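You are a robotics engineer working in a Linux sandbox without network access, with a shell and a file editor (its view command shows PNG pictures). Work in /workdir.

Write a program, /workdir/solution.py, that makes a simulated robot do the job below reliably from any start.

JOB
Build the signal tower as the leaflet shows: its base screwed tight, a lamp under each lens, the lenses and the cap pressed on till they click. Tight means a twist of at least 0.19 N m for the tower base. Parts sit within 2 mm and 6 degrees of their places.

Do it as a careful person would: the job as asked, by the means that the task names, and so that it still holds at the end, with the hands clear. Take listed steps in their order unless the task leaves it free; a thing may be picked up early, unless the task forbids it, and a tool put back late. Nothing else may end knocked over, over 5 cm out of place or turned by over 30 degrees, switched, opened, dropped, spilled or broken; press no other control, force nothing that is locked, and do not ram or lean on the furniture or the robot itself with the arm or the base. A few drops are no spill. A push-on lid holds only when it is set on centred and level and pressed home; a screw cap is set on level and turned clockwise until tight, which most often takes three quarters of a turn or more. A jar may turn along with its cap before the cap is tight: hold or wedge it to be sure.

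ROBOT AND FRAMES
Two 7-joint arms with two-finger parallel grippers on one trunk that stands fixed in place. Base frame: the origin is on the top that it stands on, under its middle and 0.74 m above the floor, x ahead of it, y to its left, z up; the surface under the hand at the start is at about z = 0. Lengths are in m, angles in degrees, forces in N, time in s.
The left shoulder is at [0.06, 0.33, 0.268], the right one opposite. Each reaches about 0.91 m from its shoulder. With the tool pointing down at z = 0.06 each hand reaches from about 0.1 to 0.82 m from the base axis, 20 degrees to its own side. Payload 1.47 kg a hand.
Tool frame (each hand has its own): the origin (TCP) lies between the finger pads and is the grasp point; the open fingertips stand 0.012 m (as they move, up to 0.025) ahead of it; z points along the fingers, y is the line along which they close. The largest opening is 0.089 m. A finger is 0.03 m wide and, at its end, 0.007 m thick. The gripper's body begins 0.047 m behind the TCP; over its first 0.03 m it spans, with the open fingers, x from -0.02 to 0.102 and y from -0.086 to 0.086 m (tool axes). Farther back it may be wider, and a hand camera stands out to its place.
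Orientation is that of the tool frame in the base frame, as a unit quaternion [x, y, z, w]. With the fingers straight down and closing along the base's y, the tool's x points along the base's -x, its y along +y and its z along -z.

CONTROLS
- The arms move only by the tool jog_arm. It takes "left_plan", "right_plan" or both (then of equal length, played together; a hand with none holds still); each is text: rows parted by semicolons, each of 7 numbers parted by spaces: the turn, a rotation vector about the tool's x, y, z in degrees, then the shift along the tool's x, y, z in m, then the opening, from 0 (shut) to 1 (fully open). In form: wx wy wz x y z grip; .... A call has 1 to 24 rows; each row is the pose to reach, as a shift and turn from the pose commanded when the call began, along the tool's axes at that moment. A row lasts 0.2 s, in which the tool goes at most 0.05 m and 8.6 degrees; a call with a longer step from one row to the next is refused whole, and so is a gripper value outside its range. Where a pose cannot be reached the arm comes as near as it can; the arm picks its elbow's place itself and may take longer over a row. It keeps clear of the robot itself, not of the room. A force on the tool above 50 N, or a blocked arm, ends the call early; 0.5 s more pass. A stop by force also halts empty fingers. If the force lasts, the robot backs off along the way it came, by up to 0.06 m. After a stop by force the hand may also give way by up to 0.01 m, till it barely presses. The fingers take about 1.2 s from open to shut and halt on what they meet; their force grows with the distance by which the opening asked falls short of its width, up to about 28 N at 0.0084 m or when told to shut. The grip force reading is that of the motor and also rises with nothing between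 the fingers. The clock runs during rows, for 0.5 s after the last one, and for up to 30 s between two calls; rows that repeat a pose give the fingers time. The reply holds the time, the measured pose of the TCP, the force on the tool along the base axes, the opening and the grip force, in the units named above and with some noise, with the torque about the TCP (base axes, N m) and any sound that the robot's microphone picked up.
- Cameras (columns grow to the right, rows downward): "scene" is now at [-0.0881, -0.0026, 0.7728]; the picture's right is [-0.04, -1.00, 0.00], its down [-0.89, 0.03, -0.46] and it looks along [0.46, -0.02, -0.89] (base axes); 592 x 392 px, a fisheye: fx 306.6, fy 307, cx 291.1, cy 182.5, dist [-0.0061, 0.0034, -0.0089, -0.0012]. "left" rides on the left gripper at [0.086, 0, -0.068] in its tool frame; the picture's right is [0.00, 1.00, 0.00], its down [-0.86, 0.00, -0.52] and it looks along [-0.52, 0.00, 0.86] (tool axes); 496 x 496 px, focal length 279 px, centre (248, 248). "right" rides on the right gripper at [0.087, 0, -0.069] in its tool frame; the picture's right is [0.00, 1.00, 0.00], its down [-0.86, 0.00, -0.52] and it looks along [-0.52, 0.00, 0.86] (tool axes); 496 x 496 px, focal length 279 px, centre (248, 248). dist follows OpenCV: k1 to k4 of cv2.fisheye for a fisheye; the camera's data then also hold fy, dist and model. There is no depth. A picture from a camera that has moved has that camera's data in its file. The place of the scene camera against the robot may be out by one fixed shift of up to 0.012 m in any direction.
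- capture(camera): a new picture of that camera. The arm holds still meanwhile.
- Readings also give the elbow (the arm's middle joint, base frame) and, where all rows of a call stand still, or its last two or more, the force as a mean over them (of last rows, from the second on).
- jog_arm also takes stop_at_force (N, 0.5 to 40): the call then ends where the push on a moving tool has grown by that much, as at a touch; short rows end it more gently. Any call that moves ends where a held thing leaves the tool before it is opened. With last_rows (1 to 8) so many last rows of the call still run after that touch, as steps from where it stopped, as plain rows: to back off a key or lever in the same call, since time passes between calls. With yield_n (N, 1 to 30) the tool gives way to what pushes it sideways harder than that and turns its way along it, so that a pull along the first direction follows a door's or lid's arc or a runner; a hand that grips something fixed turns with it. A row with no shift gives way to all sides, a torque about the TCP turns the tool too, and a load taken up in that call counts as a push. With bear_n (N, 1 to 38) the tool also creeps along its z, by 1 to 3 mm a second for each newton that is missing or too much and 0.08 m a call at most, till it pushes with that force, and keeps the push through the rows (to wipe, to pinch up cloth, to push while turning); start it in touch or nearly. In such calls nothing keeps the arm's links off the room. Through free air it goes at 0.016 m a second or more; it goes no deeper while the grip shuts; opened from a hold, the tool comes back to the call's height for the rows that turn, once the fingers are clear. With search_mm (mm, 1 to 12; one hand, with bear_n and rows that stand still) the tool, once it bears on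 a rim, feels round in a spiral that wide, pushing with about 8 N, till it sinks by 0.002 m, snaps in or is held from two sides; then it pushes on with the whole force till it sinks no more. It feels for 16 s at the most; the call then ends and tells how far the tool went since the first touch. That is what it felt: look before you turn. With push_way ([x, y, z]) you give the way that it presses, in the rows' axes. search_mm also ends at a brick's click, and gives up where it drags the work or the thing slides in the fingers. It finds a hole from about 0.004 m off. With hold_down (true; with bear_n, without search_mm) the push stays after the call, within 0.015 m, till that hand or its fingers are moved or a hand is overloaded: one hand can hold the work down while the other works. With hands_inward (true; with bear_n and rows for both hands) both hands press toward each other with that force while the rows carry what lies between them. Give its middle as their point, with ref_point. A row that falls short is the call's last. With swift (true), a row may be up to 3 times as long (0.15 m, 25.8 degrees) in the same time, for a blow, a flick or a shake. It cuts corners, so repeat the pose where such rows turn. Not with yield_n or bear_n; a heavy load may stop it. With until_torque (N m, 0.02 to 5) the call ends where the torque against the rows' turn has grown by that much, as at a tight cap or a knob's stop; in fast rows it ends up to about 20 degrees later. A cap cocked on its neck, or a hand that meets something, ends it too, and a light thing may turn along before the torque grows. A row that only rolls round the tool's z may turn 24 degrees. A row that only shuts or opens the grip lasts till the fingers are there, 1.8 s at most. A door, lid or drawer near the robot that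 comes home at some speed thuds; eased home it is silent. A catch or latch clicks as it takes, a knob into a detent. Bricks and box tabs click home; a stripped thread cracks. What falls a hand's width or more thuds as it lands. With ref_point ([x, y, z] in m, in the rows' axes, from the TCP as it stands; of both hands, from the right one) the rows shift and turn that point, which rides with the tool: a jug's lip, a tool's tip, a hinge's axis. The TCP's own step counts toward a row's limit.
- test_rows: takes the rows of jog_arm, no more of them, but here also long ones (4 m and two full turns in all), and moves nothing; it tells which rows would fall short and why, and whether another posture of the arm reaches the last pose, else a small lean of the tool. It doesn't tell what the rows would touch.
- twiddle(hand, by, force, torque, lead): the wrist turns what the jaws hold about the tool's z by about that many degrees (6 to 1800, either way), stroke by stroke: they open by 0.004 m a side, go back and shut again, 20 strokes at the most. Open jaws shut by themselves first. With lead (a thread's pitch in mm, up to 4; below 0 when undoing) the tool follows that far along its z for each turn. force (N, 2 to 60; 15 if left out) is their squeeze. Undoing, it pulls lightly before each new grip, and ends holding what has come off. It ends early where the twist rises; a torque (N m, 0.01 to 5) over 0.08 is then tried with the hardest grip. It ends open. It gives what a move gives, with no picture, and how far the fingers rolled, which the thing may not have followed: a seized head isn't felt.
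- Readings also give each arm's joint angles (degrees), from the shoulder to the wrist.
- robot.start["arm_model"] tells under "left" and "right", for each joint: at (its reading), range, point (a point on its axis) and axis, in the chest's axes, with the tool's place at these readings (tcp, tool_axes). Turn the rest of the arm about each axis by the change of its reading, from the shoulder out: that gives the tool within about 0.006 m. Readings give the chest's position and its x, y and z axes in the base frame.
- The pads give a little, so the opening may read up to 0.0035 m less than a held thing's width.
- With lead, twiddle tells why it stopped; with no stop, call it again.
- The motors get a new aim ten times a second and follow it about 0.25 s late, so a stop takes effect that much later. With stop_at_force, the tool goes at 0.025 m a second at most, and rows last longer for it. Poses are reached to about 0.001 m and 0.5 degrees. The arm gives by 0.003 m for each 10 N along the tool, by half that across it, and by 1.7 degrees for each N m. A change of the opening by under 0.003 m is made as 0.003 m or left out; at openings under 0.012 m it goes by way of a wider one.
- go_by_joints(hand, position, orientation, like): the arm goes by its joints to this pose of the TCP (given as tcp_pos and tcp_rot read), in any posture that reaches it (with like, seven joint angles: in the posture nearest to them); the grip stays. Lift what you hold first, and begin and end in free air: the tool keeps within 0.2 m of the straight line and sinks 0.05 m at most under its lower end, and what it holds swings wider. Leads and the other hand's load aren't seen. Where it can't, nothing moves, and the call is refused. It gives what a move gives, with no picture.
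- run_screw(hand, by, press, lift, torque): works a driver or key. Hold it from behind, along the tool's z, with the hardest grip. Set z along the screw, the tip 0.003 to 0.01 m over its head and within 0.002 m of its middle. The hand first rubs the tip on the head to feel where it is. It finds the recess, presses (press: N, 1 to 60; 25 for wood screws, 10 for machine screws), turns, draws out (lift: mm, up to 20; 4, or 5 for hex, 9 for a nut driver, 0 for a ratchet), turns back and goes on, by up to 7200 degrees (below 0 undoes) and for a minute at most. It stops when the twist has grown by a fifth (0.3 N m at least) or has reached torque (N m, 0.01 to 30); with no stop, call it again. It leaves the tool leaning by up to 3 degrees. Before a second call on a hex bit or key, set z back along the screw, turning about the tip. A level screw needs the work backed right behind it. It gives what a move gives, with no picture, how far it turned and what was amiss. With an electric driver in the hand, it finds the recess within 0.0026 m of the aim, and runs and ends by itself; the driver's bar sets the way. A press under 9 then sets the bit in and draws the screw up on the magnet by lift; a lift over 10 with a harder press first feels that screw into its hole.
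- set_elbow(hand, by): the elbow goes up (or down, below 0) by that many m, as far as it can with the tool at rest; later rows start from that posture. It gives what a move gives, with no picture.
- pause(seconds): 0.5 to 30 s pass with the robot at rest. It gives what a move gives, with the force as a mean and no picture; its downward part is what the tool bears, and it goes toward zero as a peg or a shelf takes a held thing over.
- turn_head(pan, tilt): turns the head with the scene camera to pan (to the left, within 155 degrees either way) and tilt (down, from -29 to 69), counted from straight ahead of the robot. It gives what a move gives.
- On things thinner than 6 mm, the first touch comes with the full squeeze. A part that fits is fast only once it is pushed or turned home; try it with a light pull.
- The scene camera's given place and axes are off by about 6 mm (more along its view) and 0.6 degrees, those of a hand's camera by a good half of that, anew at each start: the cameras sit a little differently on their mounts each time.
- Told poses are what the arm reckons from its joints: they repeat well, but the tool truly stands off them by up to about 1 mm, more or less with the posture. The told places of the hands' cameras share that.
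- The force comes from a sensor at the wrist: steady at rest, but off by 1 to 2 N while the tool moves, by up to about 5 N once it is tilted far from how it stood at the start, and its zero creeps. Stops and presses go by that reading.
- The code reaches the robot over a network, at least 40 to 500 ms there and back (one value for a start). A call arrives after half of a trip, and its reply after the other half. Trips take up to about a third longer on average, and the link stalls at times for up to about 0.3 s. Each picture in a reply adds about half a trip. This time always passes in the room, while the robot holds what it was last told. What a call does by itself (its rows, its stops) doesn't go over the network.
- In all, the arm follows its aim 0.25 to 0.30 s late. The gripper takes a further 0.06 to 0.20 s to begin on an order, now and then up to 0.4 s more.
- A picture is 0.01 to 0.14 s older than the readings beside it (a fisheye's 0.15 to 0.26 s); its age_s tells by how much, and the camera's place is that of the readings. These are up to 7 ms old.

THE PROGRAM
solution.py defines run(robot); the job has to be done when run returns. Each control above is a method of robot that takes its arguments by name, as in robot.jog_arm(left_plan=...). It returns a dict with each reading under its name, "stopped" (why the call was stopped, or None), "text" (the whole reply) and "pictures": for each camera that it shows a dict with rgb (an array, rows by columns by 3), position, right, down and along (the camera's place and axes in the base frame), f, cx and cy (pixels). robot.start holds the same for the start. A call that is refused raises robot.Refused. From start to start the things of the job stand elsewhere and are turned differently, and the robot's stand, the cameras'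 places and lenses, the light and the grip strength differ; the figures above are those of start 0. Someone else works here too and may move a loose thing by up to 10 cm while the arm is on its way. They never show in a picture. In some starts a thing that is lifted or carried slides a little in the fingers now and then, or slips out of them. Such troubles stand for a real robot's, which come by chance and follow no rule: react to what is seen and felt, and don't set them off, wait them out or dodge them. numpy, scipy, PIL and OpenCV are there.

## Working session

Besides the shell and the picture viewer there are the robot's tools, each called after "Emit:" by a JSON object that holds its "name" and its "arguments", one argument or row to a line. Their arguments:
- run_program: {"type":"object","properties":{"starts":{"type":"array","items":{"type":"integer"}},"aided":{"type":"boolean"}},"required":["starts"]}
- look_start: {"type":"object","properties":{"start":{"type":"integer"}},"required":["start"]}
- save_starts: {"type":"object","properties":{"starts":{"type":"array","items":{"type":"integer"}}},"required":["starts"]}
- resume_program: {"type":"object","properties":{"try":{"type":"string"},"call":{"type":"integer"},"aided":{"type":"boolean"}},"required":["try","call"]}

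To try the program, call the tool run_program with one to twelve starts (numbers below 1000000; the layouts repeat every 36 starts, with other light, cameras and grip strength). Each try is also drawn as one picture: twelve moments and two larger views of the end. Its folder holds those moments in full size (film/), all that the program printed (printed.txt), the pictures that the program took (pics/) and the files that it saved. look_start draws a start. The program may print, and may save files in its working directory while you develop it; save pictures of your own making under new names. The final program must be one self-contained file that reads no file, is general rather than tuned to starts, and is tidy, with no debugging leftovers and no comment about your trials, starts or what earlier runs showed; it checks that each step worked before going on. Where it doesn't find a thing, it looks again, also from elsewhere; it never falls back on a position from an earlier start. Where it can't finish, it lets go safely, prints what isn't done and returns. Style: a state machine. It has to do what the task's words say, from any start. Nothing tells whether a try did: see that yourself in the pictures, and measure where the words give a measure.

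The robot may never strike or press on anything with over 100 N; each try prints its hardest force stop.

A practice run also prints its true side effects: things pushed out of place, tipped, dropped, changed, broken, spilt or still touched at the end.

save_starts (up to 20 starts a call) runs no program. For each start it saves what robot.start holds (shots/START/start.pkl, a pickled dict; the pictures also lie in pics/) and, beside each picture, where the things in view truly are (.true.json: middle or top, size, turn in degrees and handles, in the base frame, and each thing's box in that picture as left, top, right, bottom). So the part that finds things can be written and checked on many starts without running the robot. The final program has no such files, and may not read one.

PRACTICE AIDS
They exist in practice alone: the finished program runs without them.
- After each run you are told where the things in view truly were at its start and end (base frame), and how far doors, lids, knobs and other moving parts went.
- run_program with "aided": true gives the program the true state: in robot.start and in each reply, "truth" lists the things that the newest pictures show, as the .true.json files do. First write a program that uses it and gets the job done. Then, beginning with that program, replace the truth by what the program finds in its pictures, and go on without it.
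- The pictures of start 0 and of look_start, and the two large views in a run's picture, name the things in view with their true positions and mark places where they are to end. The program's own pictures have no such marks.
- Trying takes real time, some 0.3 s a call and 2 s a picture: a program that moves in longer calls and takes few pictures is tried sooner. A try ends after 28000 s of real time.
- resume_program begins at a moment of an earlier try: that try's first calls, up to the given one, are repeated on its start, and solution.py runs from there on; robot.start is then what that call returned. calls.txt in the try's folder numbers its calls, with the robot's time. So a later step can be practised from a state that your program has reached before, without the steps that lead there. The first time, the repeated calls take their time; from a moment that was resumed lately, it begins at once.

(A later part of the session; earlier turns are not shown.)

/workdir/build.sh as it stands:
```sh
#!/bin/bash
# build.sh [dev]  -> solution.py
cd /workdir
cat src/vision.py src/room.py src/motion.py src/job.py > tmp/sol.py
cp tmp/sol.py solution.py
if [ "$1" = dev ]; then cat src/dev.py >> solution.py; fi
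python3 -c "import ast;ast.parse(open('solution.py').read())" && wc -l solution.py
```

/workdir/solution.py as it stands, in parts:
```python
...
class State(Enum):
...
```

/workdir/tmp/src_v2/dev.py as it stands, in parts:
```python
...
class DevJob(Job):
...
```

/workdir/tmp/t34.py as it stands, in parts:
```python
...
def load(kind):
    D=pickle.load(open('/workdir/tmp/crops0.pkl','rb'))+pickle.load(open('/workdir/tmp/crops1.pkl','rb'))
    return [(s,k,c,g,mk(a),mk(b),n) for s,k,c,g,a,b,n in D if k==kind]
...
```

Emit:
{"name": "run_program", "arguments": {
  "starts": [128,129,130,131,132,133,134,135,136,137,138,139]
}}

```text
start 128: the program ran to its end; ended at 882 s after 399 calls; force stops 0; side effects: none; picture: runs/066_start128/film.png
truly, at the start (base frame, m): weighted tower foot middle [0.278, 0.004, 0.017], turned -82.0 degrees; plug-in lamp middle [0.225, 0.15, 0.02], turned -90.0 degrees; plug-in lamp middle [0.312, 0.199, 0.02], turned 79.0 degrees; plug-in lamp middle [0.35, 0.309, 0.016], turned -96.0 degrees; plug-in lamp middle [0.416, 0.295, 0.016], turned -109.0 degrees; tower base middle [0.254, 0.229, 0.024], turned 90.0 degrees; green lens middle [0.416, -0.215, 0.022], turned -151.0 degrees; blue lens middle [0.25, -0.179, 0.026], turned 90.0 degrees; orange lens middle [0.332, -0.179, 0.026], turned 90.0 degrees; red lens middle [0.296, -0.274, 0.026], turned 13.0 degrees; tower cap middle [0.405, 0.219, 0.014], turned 103.0 degrees; signal tower leaflet middle [0.561, -0.01, 0.133], turned -90.0 degrees; box of terminals middle [0.748, -0.169, 0.215], turned -90.0 degrees; box of crimp lugs middle [0.738, -0.015, 0.2], turned -91.0 degrees; lens tray middle [0.291, -0.22, 0.006], turned -90.0 degrees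; lamp tray middle [0.309, 0.193, 0.007], turned -90.0 degrees
truly, at the end (base frame, m): weighted tower foot middle [0.278, 0.005, 0.017], turned -82.0 degrees; tower base middle [0.278, 0.005, 0.04], turned 68.0 degrees; green lens middle [0.278, 0.005, 0.076], turned -151.0 degrees; blue lens middle [0.278, 0.005, 0.114], turned 109.0 degrees; orange lens middle [0.278, 0.005, 0.152], turned 99.0 degrees; red lens middle [0.278, 0.005, 0.191], turned 82.0 degrees; tower cap middle [0.278, 0.005, 0.217], turned 62.0 degrees; orange work t-shirt middle [0.273, 0.519, 0.04], its own corners (two of the hem, then the upper outer ends) [[0.151, 0.522, 0.002], [0.282, 0.531, 0.002], [0.175, 0.406, 0.009], [0.188, 0.583, 0.001]], the middle of its top edge [0.388, 0.493, 0.005], 14% lying open; lens tray middle [0.291, -0.22, 0.006], turned -90.0 degrees; lamp tray middle [0.309, 0.193, 0.007], turned -90.0 degrees
The tower is built: the base took 0.32 N m, and the lenses and the cap clicked.

start 129: the program ran to its end; ended at 901 s after 421 calls; force stops 0; side effects: none; picture: runs/066_start129/film.png
truly, at the start (base frame, m): weighted tower foot middle [0.191, 0.007, 0.017], turned 112.0 degrees; plug-in lamp middle [0.261, 0.16, 0.02], turned -177.0 degrees; plug-in lamp middle [0.312, 0.307, 0.016], turned -70.0 degrees; plug-in lamp middle [0.365, 0.293, 0.016], turned -172.0 degrees; plug-in lamp middle [0.209, 0.19, 0.02], turned 153.0 degrees; tower base middle [0.266, 0.236, 0.024], turned 90.0 degrees; green lens middle [0.332, -0.261, 0.026], turned 90.0 degrees; blue lens middle [0.313, -0.172, 0.026], turned 15.0 degrees; orange lens middle [0.417, -0.207, 0.022], turned -105.0 degrees; red lens middle [0.25, -0.261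, 0.026], turned 90.0 degrees; tower cap middle [0.401, 0.195, 0.014], turned -57.0 degrees; lens tray middle [0.291, -0.22, 0.006], turned -90.0 degrees; box of terminals middle [0.748, 0.265, 0.165], turned -89.0 degrees; signal tower leaflet middle [0.571, 0.074, 0.133], turned -90.0 degrees; lamp tray middle [0.321, 0.2, 0.007], turned -90.0 degrees; box of crimp lugs middle [0.738, 0.417, 0.16], turned -91.0 degrees
truly, at the end (base frame, m): weighted tower foot middle [0.191, 0.008, 0.017], turned 112.0 degrees; tower base middle [0.191, 0.008, 0.04], turned 7.0 degrees; green lens middle [0.191, 0.008, 0.076], turned 139.0 degrees; blue lens middle [0.191, 0.008, 0.114], turned 47.0 degrees; orange lens middle [0.191, 0.008, 0.152], turned -35.0 degrees; red lens middle [0.191, 0.008, 0.191], turned 120.0 degrees; tower cap middle [0.191, 0.008, 0.217], turned -105.0 degrees; orange work t-shirt middle [0.273, 0.519, 0.04], its own corners (two of the hem, then the upper outer ends) [[0.151, 0.522, 0.002], [0.282, 0.531, 0.002], [0.175, 0.406, 0.009], [0.187, 0.583, 0.001]], the middle of its top edge [0.388, 0.493, 0.005], 14% lying open; lens tray middle [0.291, -0.22, 0.006], turned -90.0 degrees; lamp tray middle [0.321, 0.2, 0.007], turned -90.0 degrees
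The tower is built: the base took 0.33 N m, and the lenses and the cap clicked.

start 130: the program ran to its end; ended at 876 s after 421 calls; force stops 0; side effects: none; picture: runs/066_start130/film.png
truly, at the start (base frame, m): weighted tower foot middle [0.343, -0.024, 0.017], turned 130.0 degrees; plug-in lamp middle [0.389, 0.331, 0.009], turned -169.0 degrees; plug-in lamp middle [0.274, 0.166, 0.02], turned -156.0 degrees; plug-in lamp middle [0.352, 0.184, 0.02], turned -60.0 degrees; plug-in lamp middle [0.398, 0.188, 0.02], turned 173.0 degrees; tower base middle [0.149, 0.209, 0.02], turned -63.0 degrees; green lens middle [0.31, -0.273, 0.026], turned 94.0 degrees; blue lens middle [0.416, -0.207, 0.022], turned -11.0 degrees; orange lens middle [0.243, -0.173, 0.026], turned -103.0 degrees; red lens middle [0.235, -0.269, 0.026], turned -148.0 degrees; tower cap middle [0.338, 0.248, 0.014], turned -80.0 degrees; signal tower leaflet middle [0.561, -0.01, 0.133], turned -90.0 degrees; lens tray middle [0.291, -0.22, 0.006], turned -90.0 degrees; box of terminals middle [0.748, -0.169, 0.215], turned -90.0 degrees; box of crimp lugs middle [0.738, -0.015, 0.2], turned -91.0 degrees; lamp tray middle [0.321, 0.2, 0.007], turned -90.0 degrees
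truly, at the end (base frame, m): weighted tower foot middle [0.343, -0.024, 0.017], turned 130.0 degrees; tower base middle [0.343, -0.024, 0.04], turned -55.0 degrees; green lens middle [0.343, -0.024, 0.076], turned 144.0 degrees; blue lens middle [0.343, -0.024, 0.114], turned -12.0 degrees; orange lens middle [0.343, -0.024, 0.152], turned -123.0 degrees; red lens middle [0.343, -0.024, 0.191], turned -118.0 degrees; tower cap middle [0.343, -0.024, 0.217], turned -69.0 degrees; orange work t-shirt middle [0.273, 0.519, 0.04], its own corners (two of the hem, then the upper outer ends) [[0.151, 0.522, 0.002], [0.282, 0.531, 0.002], [0.175, 0.406, 0.009], [0.187, 0.583, 0.001]], the middle of its top edge [0.388, 0.493, 0.005], 14% lying open; lens tray middle [0.291, -0.22, 0.006], turned -90.0 degrees; lamp tray middle [0.321, 0.2, 0.007], turned -90.0 degrees
The tower is built: the base took 0.30 N m, and the lenses and the cap clicked.

start 131: the program ran to its end; ended at 801 s after 434 calls; force stops 0; side effects: none; picture: runs/066_start131/film.png
truly, at the start (base frame, m): weighted tower foot middle [0.306, 0.095, 0.017], turned -124.0 degrees; plug-in lamp middle [0.378, 0.407, 0.016], turned -179.0 degrees; plug-in lamp middle [0.43, 0.292, 0.02], turned -72.0 degrees; plug-in lamp middle [0.426, 0.257, 0.02], turned -80.0 degrees; plug-in lamp middle [0.252, 0.289, 0.02], turned 179.0 degrees; tower base middle [0.266, 0.336, 0.024], turned 90.0 degrees; green lens middle [0.329, -0.168, 0.026], turned 91.0 degrees; blue lens middle [0.419, -0.158, 0.022], turned -11.0 degrees; orange lens middle [0.328, -0.086, 0.026], turned 91.0 degrees; red lens middle [0.236, -0.145, 0.026], turned 17.0 degrees; tower cap middle [0.417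, 0.354, 0.014], turned -97.0 degrees; signal tower leaflet middle [0.561, 0.09, 0.133], turned -90.0 degrees; box of crimp lugs middle [0.738, 0.085, 0.2], turned -91.0 degrees; box of terminals middle [0.748, -0.069, 0.215], turned -90.0 degrees; lamp tray middle [0.321, 0.3, 0.007], turned -90.0 degrees; box of wood screws middle [0.733, 0.226, 0.17], turned -91.0 degrees
truly, at the end (base frame, m): weighted tower foot middle [0.306, 0.095, 0.017], turned -124.0 degrees; tower base middle [0.306, 0.095, 0.04], turned 4.0 degrees; green lens middle [0.306, 0.095, 0.076], turned 111.0 degrees; blue lens middle [0.306, 0.095, 0.114], turned -9.0 degrees; orange lens middle [0.306, 0.095, 0.152], turned 112.0 degrees; red lens middle [0.306, 0.095, 0.191], turned 18.0 degrees; tower cap middle [0.306, 0.095, 0.217], turned -140.0 degrees; lamp tray middle [0.321, 0.3, 0.007], turned -90.0 degrees; orange work t-shirt middle [0.272, 0.619, 0.04], its own corners (two of the hem, then the upper outer ends) [[0.151, 0.622, 0.002], [0.282, 0.631, 0.002], [0.175, 0.506, 0.009], [0.187, 0.683, 0.001]], the middle of its top edge [0.388, 0.593, 0.005], 14% lying open; lens tray middle [0.287, -0.128, 0.006], turned -89.0 degrees
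The tower is built: the base took 0.35 N m, and the lenses and the cap clicked.

start 132: the program ran to its end; ended at 861 s after 420 calls; force stops 0; side effects: none; picture: runs/066_start132/film.png
truly, at the start (base frame, m): weighted tower foot middle [0.347, -0.013, 0.017], turned 82.0 degrees; plug-in lamp middle [0.376, 0.171, 0.02], turned 1.0 degrees; plug-in lamp middle [0.414, 0.2, 0.02], turned 96.0 degrees; tower base middle [0.228, 0.338, 0.02], turned -31.0 degrees; green lens middle [0.315, -0.248, 0.026], turned 174.0 degrees; blue lens middle [0.416, -0.203, 0.022], turned -54.0 degrees; orange lens middle [0.332, -0.179, 0.026], turned 90.0 degrees; red lens middle [0.234, -0.171, 0.026], turned -161.0 degrees; tower cap middle [0.366, 0.236, 0.014], turned 90.0 degrees; box of wood screws middle [0.733, 0.126, 0.17], turned -91.0 degrees; lamp tray middle [0.321, 0.2, 0.007], turned -90.0 degrees; box of terminals middle [0.748, 0.265, 0.165], turned -89.0 degrees; signal tower leaflet middle [0.561, -0.01, 0.133], turned -90.0 degrees; lens tray middle [0.291, -0.22, 0.006], turned -90.0 degrees; box of crimp lugs middle [0.738, 0.417, 0.16], turned -91.0 degrees; box of crimp lugs middle [0.738, -0.015, 0.2], turned -91.0 degrees
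truly, at the end (base frame, m): weighted tower foot middle [0.347, -0.013, 0.017], turned 82.0 degrees; tower base middle [0.347, -0.013, 0.04], turned -27.0 degrees; green lens middle [0.347, -0.013, 0.076], turned 166.0 degrees; blue lens middle [0.347, -0.013, 0.114], turned -124.0 degrees; orange lens middle [0.347, -0.013, 0.152], turned 90.0 degrees; red lens middle [0.347, -0.013, 0.191], turned 177.0 degrees; tower cap middle [0.347, -0.013, 0.217], turned 89.0 degrees; orange work t-shirt middle [0.273, 0.519, 0.04], its own corners (two of the hem, then the upper outer ends) [[0.151, 0.522, 0.002], [0.282, 0.531, 0.002], [0.175, 0.406, 0.009], [0.188, 0.583, 0.001]], the middle of its top edge [0.388, 0.493, 0.005], 14% lying open; lens tray middle [0.291, -0.22, 0.006], turned -90.0 degrees; lamp tray middle [0.321, 0.2, 0.007], turned -90.0 degrees
The tower is built: the base took 0.34 N m, and the lenses and the cap clicked.

start 133: the program ran to its end; ended at 931 s after 442 calls; force stops 0; side effects: none; picture: runs/066_start133/film.png
truly, at the start (base frame, m): weighted tower foot middle [0.18, 0.049, 0.017], turned 130.0 degrees; plug-in lamp middle [0.275, 0.198, 0.02], turned 104.0 degrees; plug-in lamp middle [0.307, 0.27, 0.02], turned -166.0 degrees; plug-in lamp middle [0.236, 0.362, 0.016], turned -171.0 degrees; plug-in lamp middle [0.298, 0.345, 0.016], turned 51.0 degrees; tower base middle [0.193, 0.277, 0.024], turned -27.0 degrees; green lens middle [0.369, -0.152, 0.022], turned 97.0 degrees; blue lens middle [0.248, -0.124, 0.026], turned 41.0 degrees; orange lens middle [0.287, -0.222, 0.026], turned -111.0 degrees; red lens middle [0.187, -0.212, 0.026], turned 102.0 degrees; tower cap middle [0.366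, 0.305, 0.014], turned -141.0 degrees; signal tower leaflet middle [0.511, 0.04, 0.133], turned -90.0 degrees; box of terminals middle [0.698, -0.119, 0.215], turned -90.0 degrees; box of crimp lugs middle [0.688, 0.035, 0.2], turned -91.0 degrees; box of terminals middle [0.698, 0.315, 0.165], turned -89.0 degrees; box of crimp lugs middle [0.688, 0.467, 0.16], turned -91.0 degrees
truly, at the end (base frame, m): weighted tower foot middle [0.18, 0.049, 0.017], turned 129.0 degrees; tower base middle [0.18, 0.049, 0.04], turned -19.0 degrees; green lens middle [0.18, 0.049, 0.076], turned 118.0 degrees; blue lens middle [0.18, 0.049, 0.114], turned 69.0 degrees; orange lens middle [0.18, 0.049, 0.152], turned -20.0 degrees; red lens middle [0.18, 0.049, 0.191], turned 100.0 degrees; tower cap middle [0.18, 0.049, 0.217], turned 149.0 degrees; orange work t-shirt middle [0.222, 0.569, 0.04], its own corners (two of the hem, then the upper outer ends) [[0.101, 0.572, 0.002], [0.232, 0.581, 0.002], [0.125, 0.456, 0.009], [0.137, 0.633, 0.001]], the middle of its top edge [0.338, 0.543, 0.005], 14% lying open; lamp tray middle [0.271, 0.25, 0.007], turned -90.0 degrees; box of wall plugs middle [0.693, -0.433, 0.26], turned -90.0 degrees; lens tray middle [0.241, -0.17, 0.006], turned -90.0 degrees; box of wall plugs middle [0.693, -0.436, 0.18], turned -91.0 degrees; box of crimp lugs middle [0.688, 0.467, 0.16], turned -91.0 degrees; box of wood screws middle [0.683, 0.594, 0.23], turned -91.0 degrees; box of terminals middle [0.698, 0.315, 0.165], turned -89.0 degrees
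Trouble after 0 parts, in GRIP: the left arm fell short.
The tower is built: the base took 0.30 N m, and the lenses and the cap clicked.

start 134: the program ran to its end; ended at 832 s after 421 calls; force stops 0; side effects: none; picture: runs/066_start134/film.png
truly, at the start (base frame, m): weighted tower foot middle [0.247, 0.011, 0.017], turned 166.0 degrees; plug-in lamp middle [0.394, 0.178, 0.02], turned 12.0 degrees; plug-in lamp middle [0.288, 0.307, 0.016], turned 132.0 degrees; plug-in lamp middle [0.303, 0.178, 0.02], turned 164.0 degrees; plug-in lamp middle [0.43, 0.192, 0.02], turned 63.0 degrees; tower base middle [0.236, 0.247, 0.024], turned 9.0 degrees; green lens middle [0.332, -0.261, 0.026], turned 90.0 degrees; blue lens middle [0.25, -0.179, 0.026], turned 90.0 degrees; orange lens middle [0.431, -0.26, 0.022], turned 103.0 degrees; red lens middle [0.25, -0.261, 0.026], turned 90.0 degrees; tower cap middle [0.366, 0.236, 0.014], turned 90.0 degrees; signal tower leaflet middle [0.566, 0.005, 0.133], turned -89.0 degrees; box of terminals middle [0.748, -0.169, 0.215], turned -90.0 degrees; lamp tray middle [0.321, 0.2, 0.007], turned -90.0 degrees; lens tray middle [0.291, -0.22, 0.006], turned -90.0 degrees; box of crimp lugs middle [0.738, -0.015, 0.2], turned -91.0 degrees
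truly, at the end (base frame, m): weighted tower foot middle [0.246, 0.012, 0.017], turned 166.0 degrees; tower base middle [0.246, 0.012, 0.04], turned -30.0 degrees; green lens middle [0.246, 0.012, 0.076], turned 120.0 degrees; blue lens middle [0.246, 0.012, 0.114], turned 93.0 degrees; orange lens middle [0.246, 0.012, 0.152], turned 101.0 degrees; red lens middle [0.246, 0.012, 0.191], turned 106.0 degrees; tower cap middle [0.246, 0.012, 0.217], turned 91.0 degrees; orange work t-shirt middle [0.273, 0.519, 0.04], its own corners (two of the hem, then the upper outer ends) [[0.151, 0.522, 0.002], [0.282, 0.531, 0.002], [0.175, 0.406, 0.009], [0.187, 0.583, 0.001]], the middle of its top edge [0.388, 0.493, 0.005], 14% lying open; lens tray middle [0.291, -0.22, 0.006], turned -90.0 degrees; lamp tray middle [0.321, 0.2, 0.007], turned -90.0 degrees
The tower is built: the base took 0.35 N m, and the lenses and the cap clicked.

start 135: the program ran to its end; ended at 835 s after 416 calls; force stops 0; side effects: none; picture: runs/066_start135/film.png
truly, at the start (base frame, m): weighted tower foot middle [0.262, 0.01, 0.017], turned -81.0 degrees; plug-in lamp middle [0.375, 0.311, 0.016], turned 45.0 degrees; plug-in lamp middle [0.286, 0.178, 0.02], turned 59.0 degrees; plug-in lamp middle [0.302, 0.294, 0.016], turned 55.0 degrees; plug-in lamp middle [0.413, 0.197, 0.02], turned -178.0 degrees; tower base middle [0.141, 0.222, 0.02], turned 50.0 degrees; green lens middle [0.418, -0.206, 0.022], turned -100.0 degrees; blue lens middle [0.252, -0.288, 0.026], turned 101.0 degrees; orange lens middle [0.327, -0.19, 0.026], turned 89.0 degrees; red lens middle [0.334, -0.276, 0.026], turned 22.0 degrees; tower cap middle [0.345, 0.234,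 0.014], turned 20.0 degrees; signal tower leaflet middle [0.565, -0.025, 0.133], turned -90.0 degrees; lamp tray middle [0.321, 0.2, 0.007], turned -90.0 degrees; lens tray middle [0.286, -0.231, 0.006], turned -91.0 degrees; box of wood screws middle [0.733, 0.126, 0.17], turned -91.0 degrees; box of terminals middle [0.748, 0.265, 0.165], turned -89.0 degrees
truly, at the end (base frame, m): weighted tower foot middle [0.262, 0.01, 0.017], turned -81.0 degrees; tower base middle [0.262, 0.01, 0.04], turned 55.0 degrees; green lens middle [0.262, 0.01, 0.076], turned -111.0 degrees; blue lens middle [0.262, 0.01, 0.114], turned 121.0 degrees; orange lens middle [0.262, 0.01, 0.152], turned 90.0 degrees; red lens middle [0.262, 0.01, 0.191], turned 52.0 degrees; tower cap middle [0.262, 0.01, 0.217], turned 19.0 degrees; orange work t-shirt middle [0.273, 0.519, 0.04], its own corners (two of the hem, then the upper outer ends) [[0.151, 0.522, 0.002], [0.282, 0.531, 0.002], [0.175, 0.406, 0.009], [0.187, 0.583, 0.001]], the middle of its top edge [0.388, 0.493, 0.005], 14% lying open; lens tray middle [0.286, -0.231, 0.006], turned -91.0 degrees; lamp tray middle [0.321, 0.2, 0.007], turned -90.0 degrees
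The tower is built: the base took 0.35 N m, and the lenses and the cap clicked.

start 136: the program ran to its end; ended at 813 s after 398 calls; force stops 0; side effects: none; picture: runs/066_start136/film.png
truly, at the start (base frame, m): weighted tower foot middle [0.279, 0.034, 0.017], turned 122.0 degrees; plug-in lamp middle [0.258, 0.361, 0.016], turned -109.0 degrees; plug-in lamp middle [0.308, 0.344, 0.016], turned -42.0 degrees; plug-in lamp middle [0.246, 0.228, 0.02], turned 81.0 degrees; plug-in lamp middle [0.352, 0.233, 0.02], turned -178.0 degrees; tower base middle [0.174, 0.276, 0.024], turned 11.0 degrees; green lens middle [0.282, -0.211, 0.026], turned 90.0 degrees; blue lens middle [0.2, -0.129, 0.026], turned 90.0 degrees; orange lens middle [0.377, -0.23, 0.022], turned -81.0 degrees; red lens middle [0.274, -0.137, 0.026], turned 170.0 degrees; tower cap middle [0.34, 0.289, 0.014], turned -5.0 degrees; box of terminals middle [0.698, -0.119, 0.215], turned -90.0 degrees; box of crimp lugs middle [0.688, 0.035, 0.2], turned -91.0 degrees; box of terminals middle [0.698, -0.117, 0.165], turned -91.0 degrees; box of terminals middle [0.698, 0.315, 0.165], turned -89.0 degrees; signal tower leaflet middle [0.512, 0.034, 0.133], turned -89.0 degrees
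truly, at the end (base frame, m): weighted tower foot middle [0.279, 0.034, 0.017], turned 122.0 degrees; tower base middle [0.279, 0.034, 0.04], turned 18.0 degrees; green lens middle [0.279, 0.034, 0.076], turned 90.0 degrees; blue lens middle [0.279, 0.034, 0.114], turned 119.0 degrees; orange lens middle [0.279, 0.034, 0.152], turned -20.0 degrees; red lens middle [0.279, 0.034, 0.191], turned 169.0 degrees; tower cap middle [0.279, 0.034, 0.217], turned 6.0 degrees; orange work t-shirt middle [0.222, 0.569, 0.04], its own corners (two of the hem, then the upper outer ends) [[0.101, 0.572, 0.002], [0.232, 0.581, 0.002], [0.125, 0.456, 0.009], [0.137, 0.633, 0.001]], the middle of its top edge [0.338, 0.543, 0.005], 14% lying open; lamp tray middle [0.271, 0.25, 0.007], turned -90.0 degrees; box of wall plugs middle [0.693, -0.433, 0.26], turned -90.0 degrees; lens tray middle [0.241, -0.17, 0.006], turned -90.0 degrees; box of wall plugs middle [0.693, -0.436, 0.18], turned -91.0 degrees; box of crimp lugs middle [0.688, 0.467, 0.16], turned -91.0 degrees; box of terminals middle [0.698, 0.315, 0.165], turned -89.0 degrees; box of wood screws middle [0.683, 0.594, 0.23], turned -91.0 degrees
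The tower is built: the base took 0.32 N m, and the lenses and the cap clicked.

start 137: the program ran to its end; ended at 991 s after 411 calls; force stops 0; side effects: none; picture: runs/066_start137/film.png
truly, at the start (base frame, m): weighted tower foot middle [0.347, -0.019, 0.017], turned 1.0 degrees; plug-in lamp middle [0.389, 0.314, 0.016], turned -159.0 degrees; plug-in lamp middle [0.3, 0.269, 0.02], turned 113.0 degrees; plug-in lamp middle [0.374, 0.179, 0.02], turned -91.0 degrees; plug-in lamp middle [0.208, 0.194, 0.02], turned 63.0 degrees; tower base middle [0.225, 0.314, 0.02], turned 121.0 degrees; green lens middle [0.407, -0.228, 0.022], turned -87.0 degrees; blue lens middle [0.25, -0.179, 0.026], turned 90.0 degrees; orange lens middle [0.332, -0.179, 0.026], turned 90.0 degrees; red lens middle [0.304, -0.268, 0.026], turned 41.0 degrees; tower cap middle [0.366, 0.236, 0.014], turned 90.0 degrees; lamp tray middle [0.321, 0.2, 0.007], turned -90.0 degrees; signal tower leaflet middle [0.561, -0.01, 0.133], turned -90.0 degrees; box of terminals middle [0.748, 0.265, 0.165], turned -89.0 degrees; lens tray middle [0.291, -0.22, 0.006], turned -90.0 degrees; box of wood screws middle [0.733, 0.126, 0.17], turned -91.0 degrees
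truly, at the end (base frame, m): weighted tower foot middle [0.347, -0.019, 0.017], turned 1.0 degrees; tower base middle [0.347, -0.019, 0.04], turned 130.0 degrees; green lens middle [0.347, -0.019, 0.076], turned -18.0 degrees; blue lens middle [0.347, -0.019, 0.114], turned 102.0 degrees; orange lens middle [0.347, -0.019, 0.152], turned 82.0 degrees; red lens middle [0.347, -0.019, 0.191], turned 91.0 degrees; tower cap middle [0.347, -0.019, 0.217], turned 110.0 degrees; orange work t-shirt middle [0.273, 0.519, 0.04], its own corners (two of the hem, then the upper outer ends) [[0.151, 0.522, 0.002], [0.282, 0.531, 0.002], [0.175, 0.406, 0.009], [0.187, 0.583, 0.001]], the middle of its top edge [0.388, 0.493, 0.005], 14% lying open; lens tray middle [0.291, -0.22, 0.006], turned -90.0 degrees; lamp tray middle [0.321, 0.2, 0.007], turned -90.0 degrees
The tower is built: the base took 0.31 N m, and the lenses and the cap clicked.

start 138: the program ran to its end; ended at 945 s after 409 calls; force stops 0; side effects: none; picture: runs/066_start138/film.png
truly, at the start (base frame, m): weighted tower foot middle [0.191, -0.029, 0.017], turned -159.0 degrees; plug-in lamp middle [0.26, 0.149, 0.02], turned -93.0 degrees; plug-in lamp middle [0.328, 0.217, 0.02], turned -98.0 degrees; plug-in lamp middle [0.304, 0.309, 0.016], turned -66.0 degrees; plug-in lamp middle [0.399, 0.314, 0.016], turned -6.0 degrees; tower base middle [0.183, 0.33, 0.02], turned 168.0 degrees; green lens middle [0.332, -0.261, 0.026], turned 90.0 degrees; blue lens middle [0.25, -0.179, 0.026], turned 90.0 degrees; orange lens middle [0.409, -0.178, 0.022], turned 49.0 degrees; red lens middle [0.401, -0.28, 0.022], turned -74.0 degrees; tower cap middle [0.417, 0.215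, 0.014], turned -115.0 degrees; signal tower leaflet middle [0.561, -0.01, 0.133], turned -90.0 degrees; lamp tray middle [0.321, 0.2, 0.007], turned -90.0 degrees; lens tray middle [0.291, -0.22, 0.006], turned -90.0 degrees; box of terminals middle [0.748, 0.265, 0.165], turned -89.0 degrees; box of terminals middle [0.748, -0.169, 0.215], turned -90.0 degrees
truly, at the end (base frame, m): weighted tower foot middle [0.191, -0.029, 0.017], turned -159.0 degrees; tower base middle [0.191, -0.029, 0.04], turned 173.0 degrees; green lens middle [0.191, -0.029, 0.076], turned 153.0 degrees; blue lens middle [0.191, -0.029, 0.114], turned 127.0 degrees; orange lens middle [0.191, -0.029, 0.152], turned 46.0 degrees; red lens middle [0.191, -0.029, 0.191], turned -3.0 degrees; tower cap middle [0.191, -0.029, 0.217], turned -64.0 degrees; orange work t-shirt middle [0.273, 0.519, 0.04], its own corners (two of the hem, then the upper outer ends) [[0.151, 0.522, 0.002], [0.282, 0.531, 0.002], [0.175, 0.406, 0.009], [0.187, 0.583, 0.001]], the middle of its top edge [0.388, 0.493, 0.005], 14% lying open; lens tray middle [0.291, -0.22, 0.006], turned -90.0 degrees; lamp tray middle [0.321, 0.2, 0.007], turned -90.0 degrees
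The tower is built: the base took 0.35 N m, and the lenses and the cap clicked.

start 139: the program ran to its end; ended at 937 s after 448 calls; force stops 0; side effects: none; picture: runs/066_start139/film.png
truly, at the start (base frame, m): weighted tower foot middle [0.223, -0.019, 0.017], turned -99.0 degrees; plug-in lamp middle [0.329, 0.315, 0.016], turned -54.0 degrees; plug-in lamp middle [0.245, 0.194, 0.02], turned 113.0 degrees; plug-in lamp middle [0.256, 0.156, 0.02], turned -80.0 degrees; plug-in lamp middle [0.378, 0.187, 0.02], turned -8.0 degrees; tower base middle [0.155, 0.242, 0.02], turned 14.0 degrees; green lens middle [0.415, -0.214, 0.022], turned 71.0 degrees; blue lens middle [0.25, -0.179, 0.026], turned 90.0 degrees; orange lens middle [0.33, -0.235, 0.026], turned -128.0 degrees; red lens middle [0.25, -0.261, 0.026], turned 90.0 degrees; tower cap middle [0.356, 0.249, 0.014], turned 117.0 degrees; signal tower leaflet middle [0.561, -0.01, 0.133], turned -90.0 degrees; box of terminals middle [0.748, -0.169, 0.215], turned -90.0 degrees; lamp tray middle [0.321, 0.2, 0.007], turned -90.0 degrees; lens tray middle [0.291, -0.22, 0.006], turned -90.0 degrees; box of crimp lugs middle [0.738, -0.015, 0.2], turned -91.0 degrees
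truly, at the end (base frame, m): weighted tower foot middle [0.223, -0.019, 0.017], turned -99.0 degrees; tower base middle [0.223, -0.019, 0.04], turned -24.0 degrees; green lens middle [0.223, -0.019, 0.076], turned 73.0 degrees; blue lens middle [0.223, -0.019, 0.114], turned 69.0 degrees; orange lens middle [0.223, -0.019, 0.152], turned -109.0 degrees; red lens middle [0.223, -0.019, 0.191], turned 114.0 degrees; tower cap middle [0.223, -0.019, 0.217], turned 117.0 degrees; orange work t-shirt middle [0.273, 0.519, 0.04], its own corners (two of the hem, then the upper outer ends) [[0.151, 0.522, 0.002], [0.282, 0.531, 0.002], [0.175, 0.406, 0.009], [0.187, 0.583, 0.001]], the middle of its top edge [0.388, 0.493, 0.005], 14% lying open; lens tray middle [0.291, -0.22, 0.006], turned -90.0 degrees; lamp tray middle [0.321, 0.2, 0.007], turned -90.0 degrees
Trouble after 0 parts, in CARRY: the left arm was stopped: stopped in row 6 (left hand): the held thing left the tool.
The tower is built: the base took 0.32 N m, and the lenses and the cap clicked.
```

View /workdir/runs/066_start139/film.png

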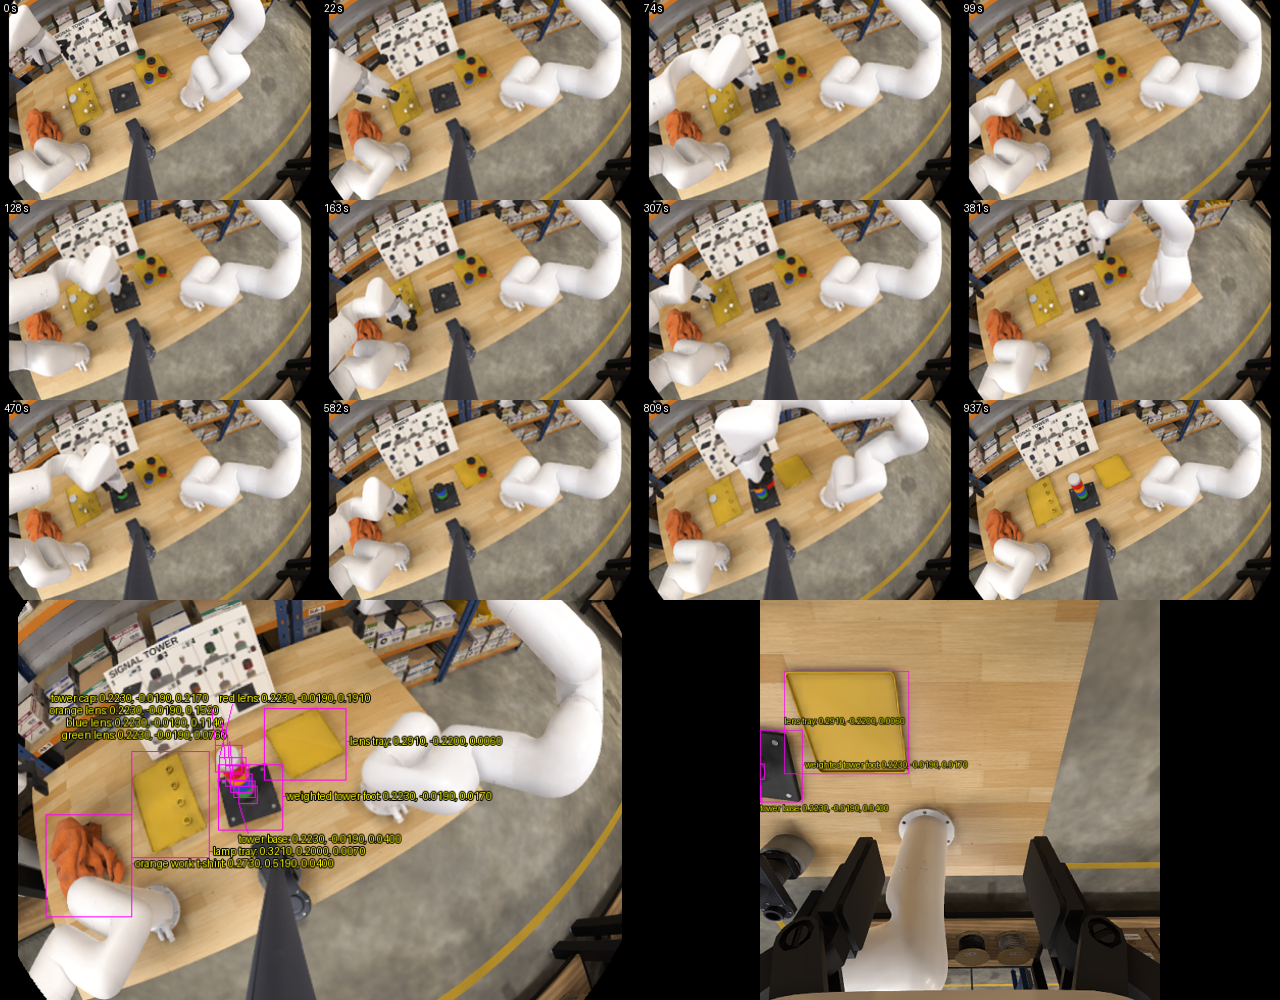

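View /workdir/runs/066_start133/film.png

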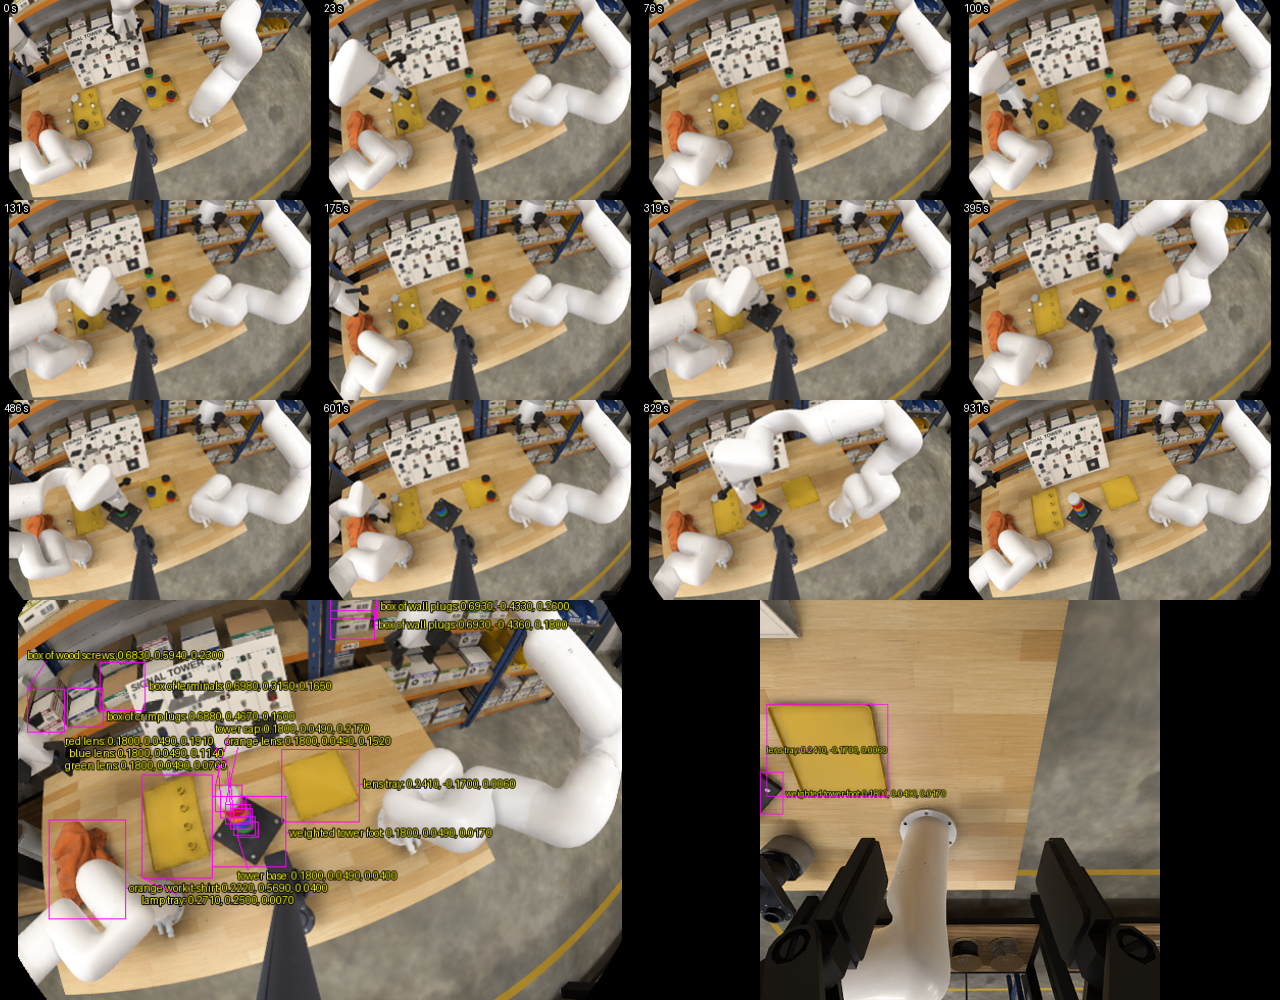

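```bash
cd /workdir; cat tmp/sheet.py; ls runs/066_start133 runs/066_start133/pics | head -60; sed -n 40,110p runs/066_start133/calls.txt | tr '\n' ';'
```

```text
"""sheet.py RUN FIRST LAST [size cols]: contact sheet of a run's pictures"""
import sys,glob
from PIL import Image, ImageDraw
fs=[f for f in sorted(glob.glob(f'/workdir/runs/{sys.argv[1]}/pics/*.png')) if not f.split('/')[-1].startswith('000')][int(sys.argv[2]):int(sys.argv[3])]
S=int(sys.argv[4]) if len(sys.argv)>4 else 160; C=int(sys.argv[5]) if len(sys.argv)>5 else 10
W=Image.new('RGB',(C*S,-(-len(fs)//C)*S))
for i,f in enumerate(fs):
    im=Image.open(f).convert('RGB').resize((S,S),Image.LANCZOS); ImageDraw.Draw(im).text((3,S-13),f'{i+int(sys.argv[2])}:'+f.split('/')[-1][:5],fill=(0,0,255)); W.paste(im,((i%C)*S,(i//C)*S))
W.save('/workdir/tmp/a.png')
runs/066_start133:
calls.txt
film
film.png
pics
printed.txt
solution.py

runs/066_start133/pics:
000_left.json
000_left.png
000_right.json
000_right.png
000_scene.json
000_scene.png
008_left.json
008_left.png
011_left.json
011_left.png
013_left.json
013_left.png
016_left.json
016_left.png
021_right.json
021_right.png
023_right.json
023_right.png
026_right.json
026_right.png
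028_right.json
028_right.png
031_right.json
031_right.png
033_right.json
033_right.png
037_right.json
037_right.png
041_right.json
041_right.png
047_left.json
047_left.png
051_left.json
051_left.png
053_left.json
053_left.png
056_left.json
056_left.png
059_left.json
059_left.png
061_left.json
061_left.png
078_left.json
078_left.png
080_left.json
080_left.png
083_left.json
083_left.png
085_left.json
085_left.png
089_left.json
40 90.7 s jog_arm;41 90.9 s capture;42 94.7 s jog_arm;43 94.9 s capture;44 99.9 s jog_arm;45 100.1 s capture;46 104.8 s jog_arm;47 104.9 s capture;48 106.7 s jog_arm;49 110.2 s jog_arm;50 112.3 s jog_arm;51 114.4 s jog_arm;52 116.3 s jog_arm;53 117.6 s jog_arm;54 119.0 s jog_arm;55 121.4 s jog_arm;56 124.3 s jog_arm;57 125.6 s go_by_joints;58 130.6 s jog_arm;59 131.9 s jog_arm;60 132.1 s capture;61 136.6 s jog_arm;62 136.7 s capture;63 141.1 s jog_arm;64 141.3 s capture;65 145.6 s jog_arm;66 145.7 s capture;67 151.5 s jog_arm;68 152.6 s jog_arm;69 152.8 s capture;70 155.1 s jog_arm;71 155.3 s capture;72 158.5 s jog_arm;73 158.6 s capture;74 163.0 s jog_arm;75 167.1 s jog_arm;76 169.4 s jog_arm;77 170.9 s jog_arm;78 174.9 s jog_arm;79 175.1 s capture;80 180.2 s jog_arm;81 180.4 s capture;82 184.3 s jog_arm;83 184.5 s capture;84 186.3 s jog_arm;85 189.9 s jog_arm;86 191.9 s jog_arm;87 193.2 s jog_arm;88 196.7 s jog_arm;89 196.8 s capture;90 198.8 s jog_arm;91 200.5 s jog_arm;92 200.7 s capture;93 206.4 s jog_arm;94 207.7 s jog_arm;95 209.1 s jog_arm;96 210.4 s jog_arm;97 212.1 s jog_arm;98 213.4 s jog_arm;99 214.9 s jog_arm;100 216.7 s jog_arm;101 220.6 s jog_arm;102 298.5 s twiddle;103 302.4 s jog_arm;104 304.5 s jog_arm;105 305.6 s jog_arm;106 306.9 s jog_arm;107 308.2 s jog_arm;108 311.1 s jog_arm;109 313.6 s go_by_joints;110 319.2 s jog_arm;
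```

```bash
cd /workdir && ./build.sh dev && cat >> solution.py <<'E'
_step = DevJob.step
def _short(s, state):
    return State.END if state is State.SCREW else _step(s, state)
DevJob.step = _short
E
tail -3 solution.py
```

```text
1935 solution.py
def _short(s, state):
    return State.END if state is State.SCREW else _step(s, state)
DevJob.step = _short
```

Emit:
{"name": "run_program", "arguments": {
  "starts": [133],
  "aided": true
}}

```text
start 133: the program ran to its end; ended at 135 s after 64 calls; force stops 0; side effects: none; picture: runs/067_start133/film.png
truly, at the start (base frame, m): weighted tower foot middle [0.18, 0.049, 0.017], turned 130.0 degrees; plug-in lamp middle [0.275, 0.198, 0.02], turned 104.0 degrees; plug-in lamp middle [0.307, 0.27, 0.02], turned -166.0 degrees; plug-in lamp middle [0.236, 0.362, 0.016], turned -171.0 degrees; plug-in lamp middle [0.298, 0.345, 0.016], turned 51.0 degrees; tower base middle [0.193, 0.277, 0.024], turned -27.0 degrees; green lens middle [0.369, -0.152, 0.022], turned 97.0 degrees; blue lens middle [0.248, -0.124, 0.026], turned 41.0 degrees; orange lens middle [0.287, -0.222, 0.026], turned -111.0 degrees; red lens middle [0.187, -0.212, 0.026], turned 102.0 degrees; tower cap middle [0.366, 0.305, 0.014], turned -141.0 degrees; signal tower leaflet middle [0.511, 0.04, 0.133], turned -90.0 degrees; box of terminals middle [0.698, -0.119, 0.215], turned -90.0 degrees; box of crimp lugs middle [0.688, 0.035, 0.2], turned -91.0 degrees; box of terminals middle [0.698, 0.315, 0.165], turned -89.0 degrees; box of crimp lugs middle [0.688, 0.467, 0.16], turned -91.0 degrees
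truly, at the end (base frame, m): weighted tower foot middle [0.18, 0.049, 0.017], turned 130.0 degrees; plug-in lamp middle [0.275, 0.198, 0.02], turned 104.0 degrees; plug-in lamp middle [0.307, 0.27, 0.02], turned -166.0 degrees; plug-in lamp middle [0.236, 0.362, 0.016], turned -171.0 degrees; plug-in lamp middle [0.298, 0.345, 0.016], turned 51.0 degrees; tower base middle [0.18, 0.049, 0.048], turned -38.0 degrees; green lens middle [0.369, -0.152, 0.022], turned 97.0 degrees; blue lens middle [0.248, -0.124, 0.026], turned 41.0 degrees; orange lens middle [0.287, -0.222, 0.026], turned -111.0 degrees; red lens middle [0.187, -0.212, 0.026], turned 102.0 degrees; tower cap middle [0.366, 0.305, 0.014], turned -141.0 degrees; lamp tray middle [0.271, 0.25, 0.007], turned -90.0 degrees; lens tray middle [0.241, -0.17, 0.006], turned -90.0 degrees; signal tower leaflet middle [0.511, 0.04, 0.133], turned -90.0 degrees; box of wall plugs middle [0.693, -0.433, 0.26], turned -90.0 degrees; box of wall plugs middle [0.693, -0.436, 0.18], turned -91.0 degrees
Not done: base, lamp, green, lamp, blue, lamp, orange, lamp, red, cap (it was tried again and again).
calls 64 time 135.3
```

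```bash
cd /workdir && ./build.sh && cmp solution.py tmp/final_v2.py && awk '/== APPROACH/{f=1} f{print}' runs/067_start133/log.txt | cut -c1-260 | head -16; sed -n 40,56p runs/067_start133/calls.txt | tr '\n' ';'; python3 - <<'E'
import json
for n in ('059','061'):
    print(json.load(open(f'/workdir/runs/066_start133/pics/{n}_left.json')))
E
python3 tmp/sheet.py 066_start133 16 28 300 4
```

```text
1834 solution.py
== APPROACH base #43
 #44 t98 jog l r13  p[188.7 279.  236.4] y-20 l18 F[ 0.5  0.2 -0.2] Tz0.02 g66.0 e47 [40, -56, -13, 155, -7, 98, 14] 
 #45 look left
 #46 t102 jog l r10  p[197.8 275.6  79.2] y-20 l18 F[ 0.4 -0.1  0.2] Tz0.01 g66.0 e52 [39, -41, -22, 174, -14, 64, 12] 
 #47 look left
   part base [193.3 277.5  23.5] [0. 0. 1.] cost 13 lean 18 down None -> GRIP
== GRIP base #47
 #48 t104 jog l r3  p[197.9 275.5  79.3] y-20 l18 F[ 0.5 -0.2  0.1] Tz0.00 g66.0 e52  
 #49 t108 jog l r14 {'stop_at_force': 5} p[197.7 276.5  39.9] y-20 l18 F[0.3 0.  0.2] Tz0.01 g66.0 e55 [39, -30, -24, 177, -15, 50, 12] 
 #50 t110 jog l r1  p[198.  276.4  40.2] y-20 l18 F[0.3 0.  0.5] Tz0.01 g49.5 e55  
 #51 t111 jog l r3  p[197.1 276.5  60.1] y-20 l18 F[ 0.1  0.  -0.8] Tz0.01 g49.5 e53  
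== CARRY base #51
 #52 t115 jog l r13  p[162.6  59.5 166.2] y-30 l18 F[ 0.1 -0.2 -0.7] Tz0.00 g49.5 e56 [66, -18, -3, 145, 9, 69, 28] 
 #53 look left foot[180, 49, 17]y130 HELD true-believed [ 0.3 -0.3 -0.6] tilt 0
   axis [180.3  49.7   0. ]
== SEAT base #53
40 88.3 s jog_arm;41 88.5 s capture;42 92.3 s jog_arm;43 92.4 s capture;44 97.7 s jog_arm;45 97.8 s capture;46 102.5 s jog_arm;47 102.6 s capture;48 104.4 s jog_arm;49 108.0 s jog_arm;50 110.0 s jog_arm;51 111.3 s jog_arm;52 115.1 s jog_arm;53 115.2 s capture;54 117.7 s jog_arm;55 119.5 s jog_arm;56 119.6 s capture;{'position': [0.2865, 0.2459, 0.275], 'right': [-0.3388, -0.9409, 0.0033], 'down': [-0.6169, 0.2248, 0.7543], 'along': [-0.7104, 0.2535, -0.6566], 'f': 279.3, 'cx': 248.0, 'cy': 248.0, 'age_s': 0.03}
{'position': [0.2961, 0.2416, 0.1182], 'right': [-0.3382, -0.9411, 0.0026], 'down': [-0.6173, 0.224, 0.7542], 'along': [-0.7103, 0.2535, -0.6567], 'f': 279.3, 'cx': 248.0, 'cy': 248.0, 'age_s': 0.046}
```

View /workdir/tmp/a.png

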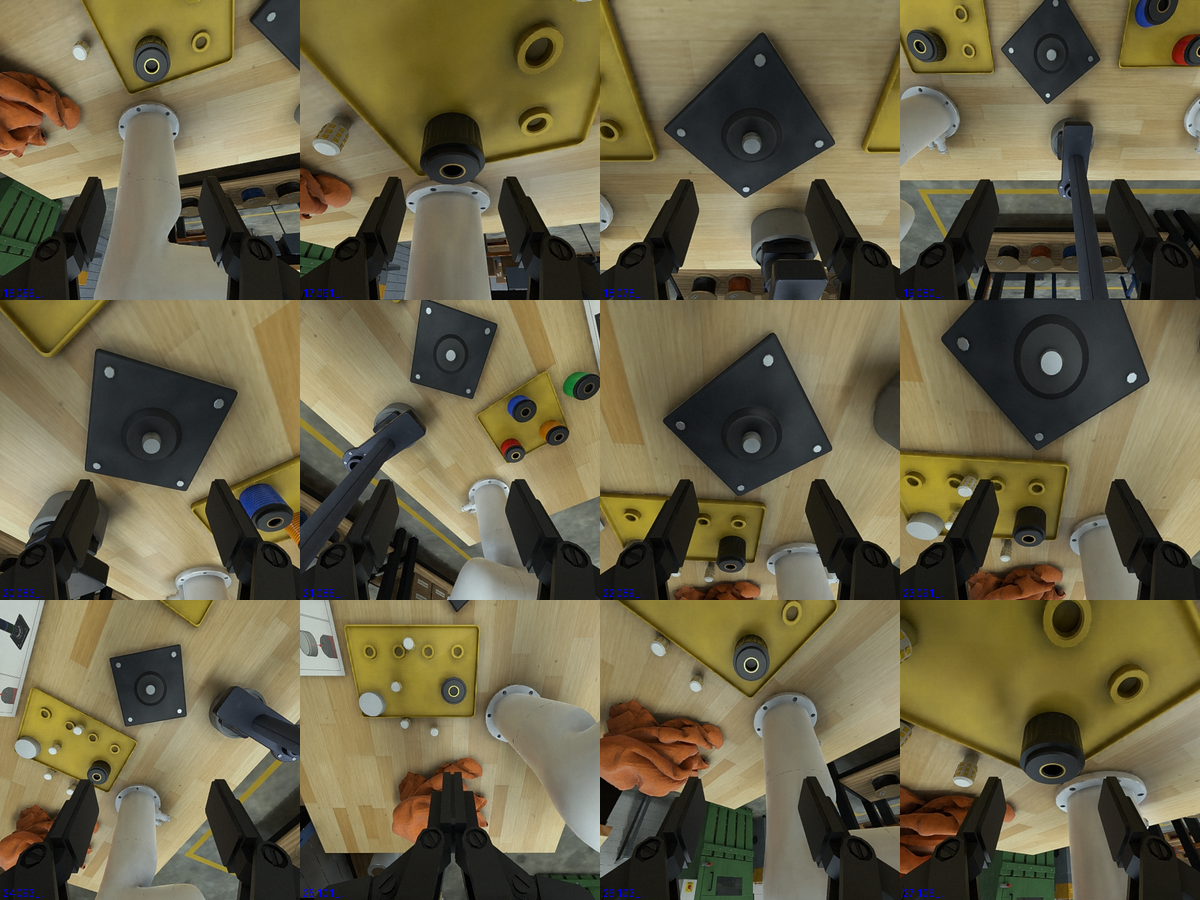

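```bash
cd /workdir && cat > solution.py <<'E'
def run(robot):
    print("\n".join(l for l in robot.start["text"].split("\n") if not l.startswith(("right", "chest", "head"))))
E
```

```text
(no output)
```

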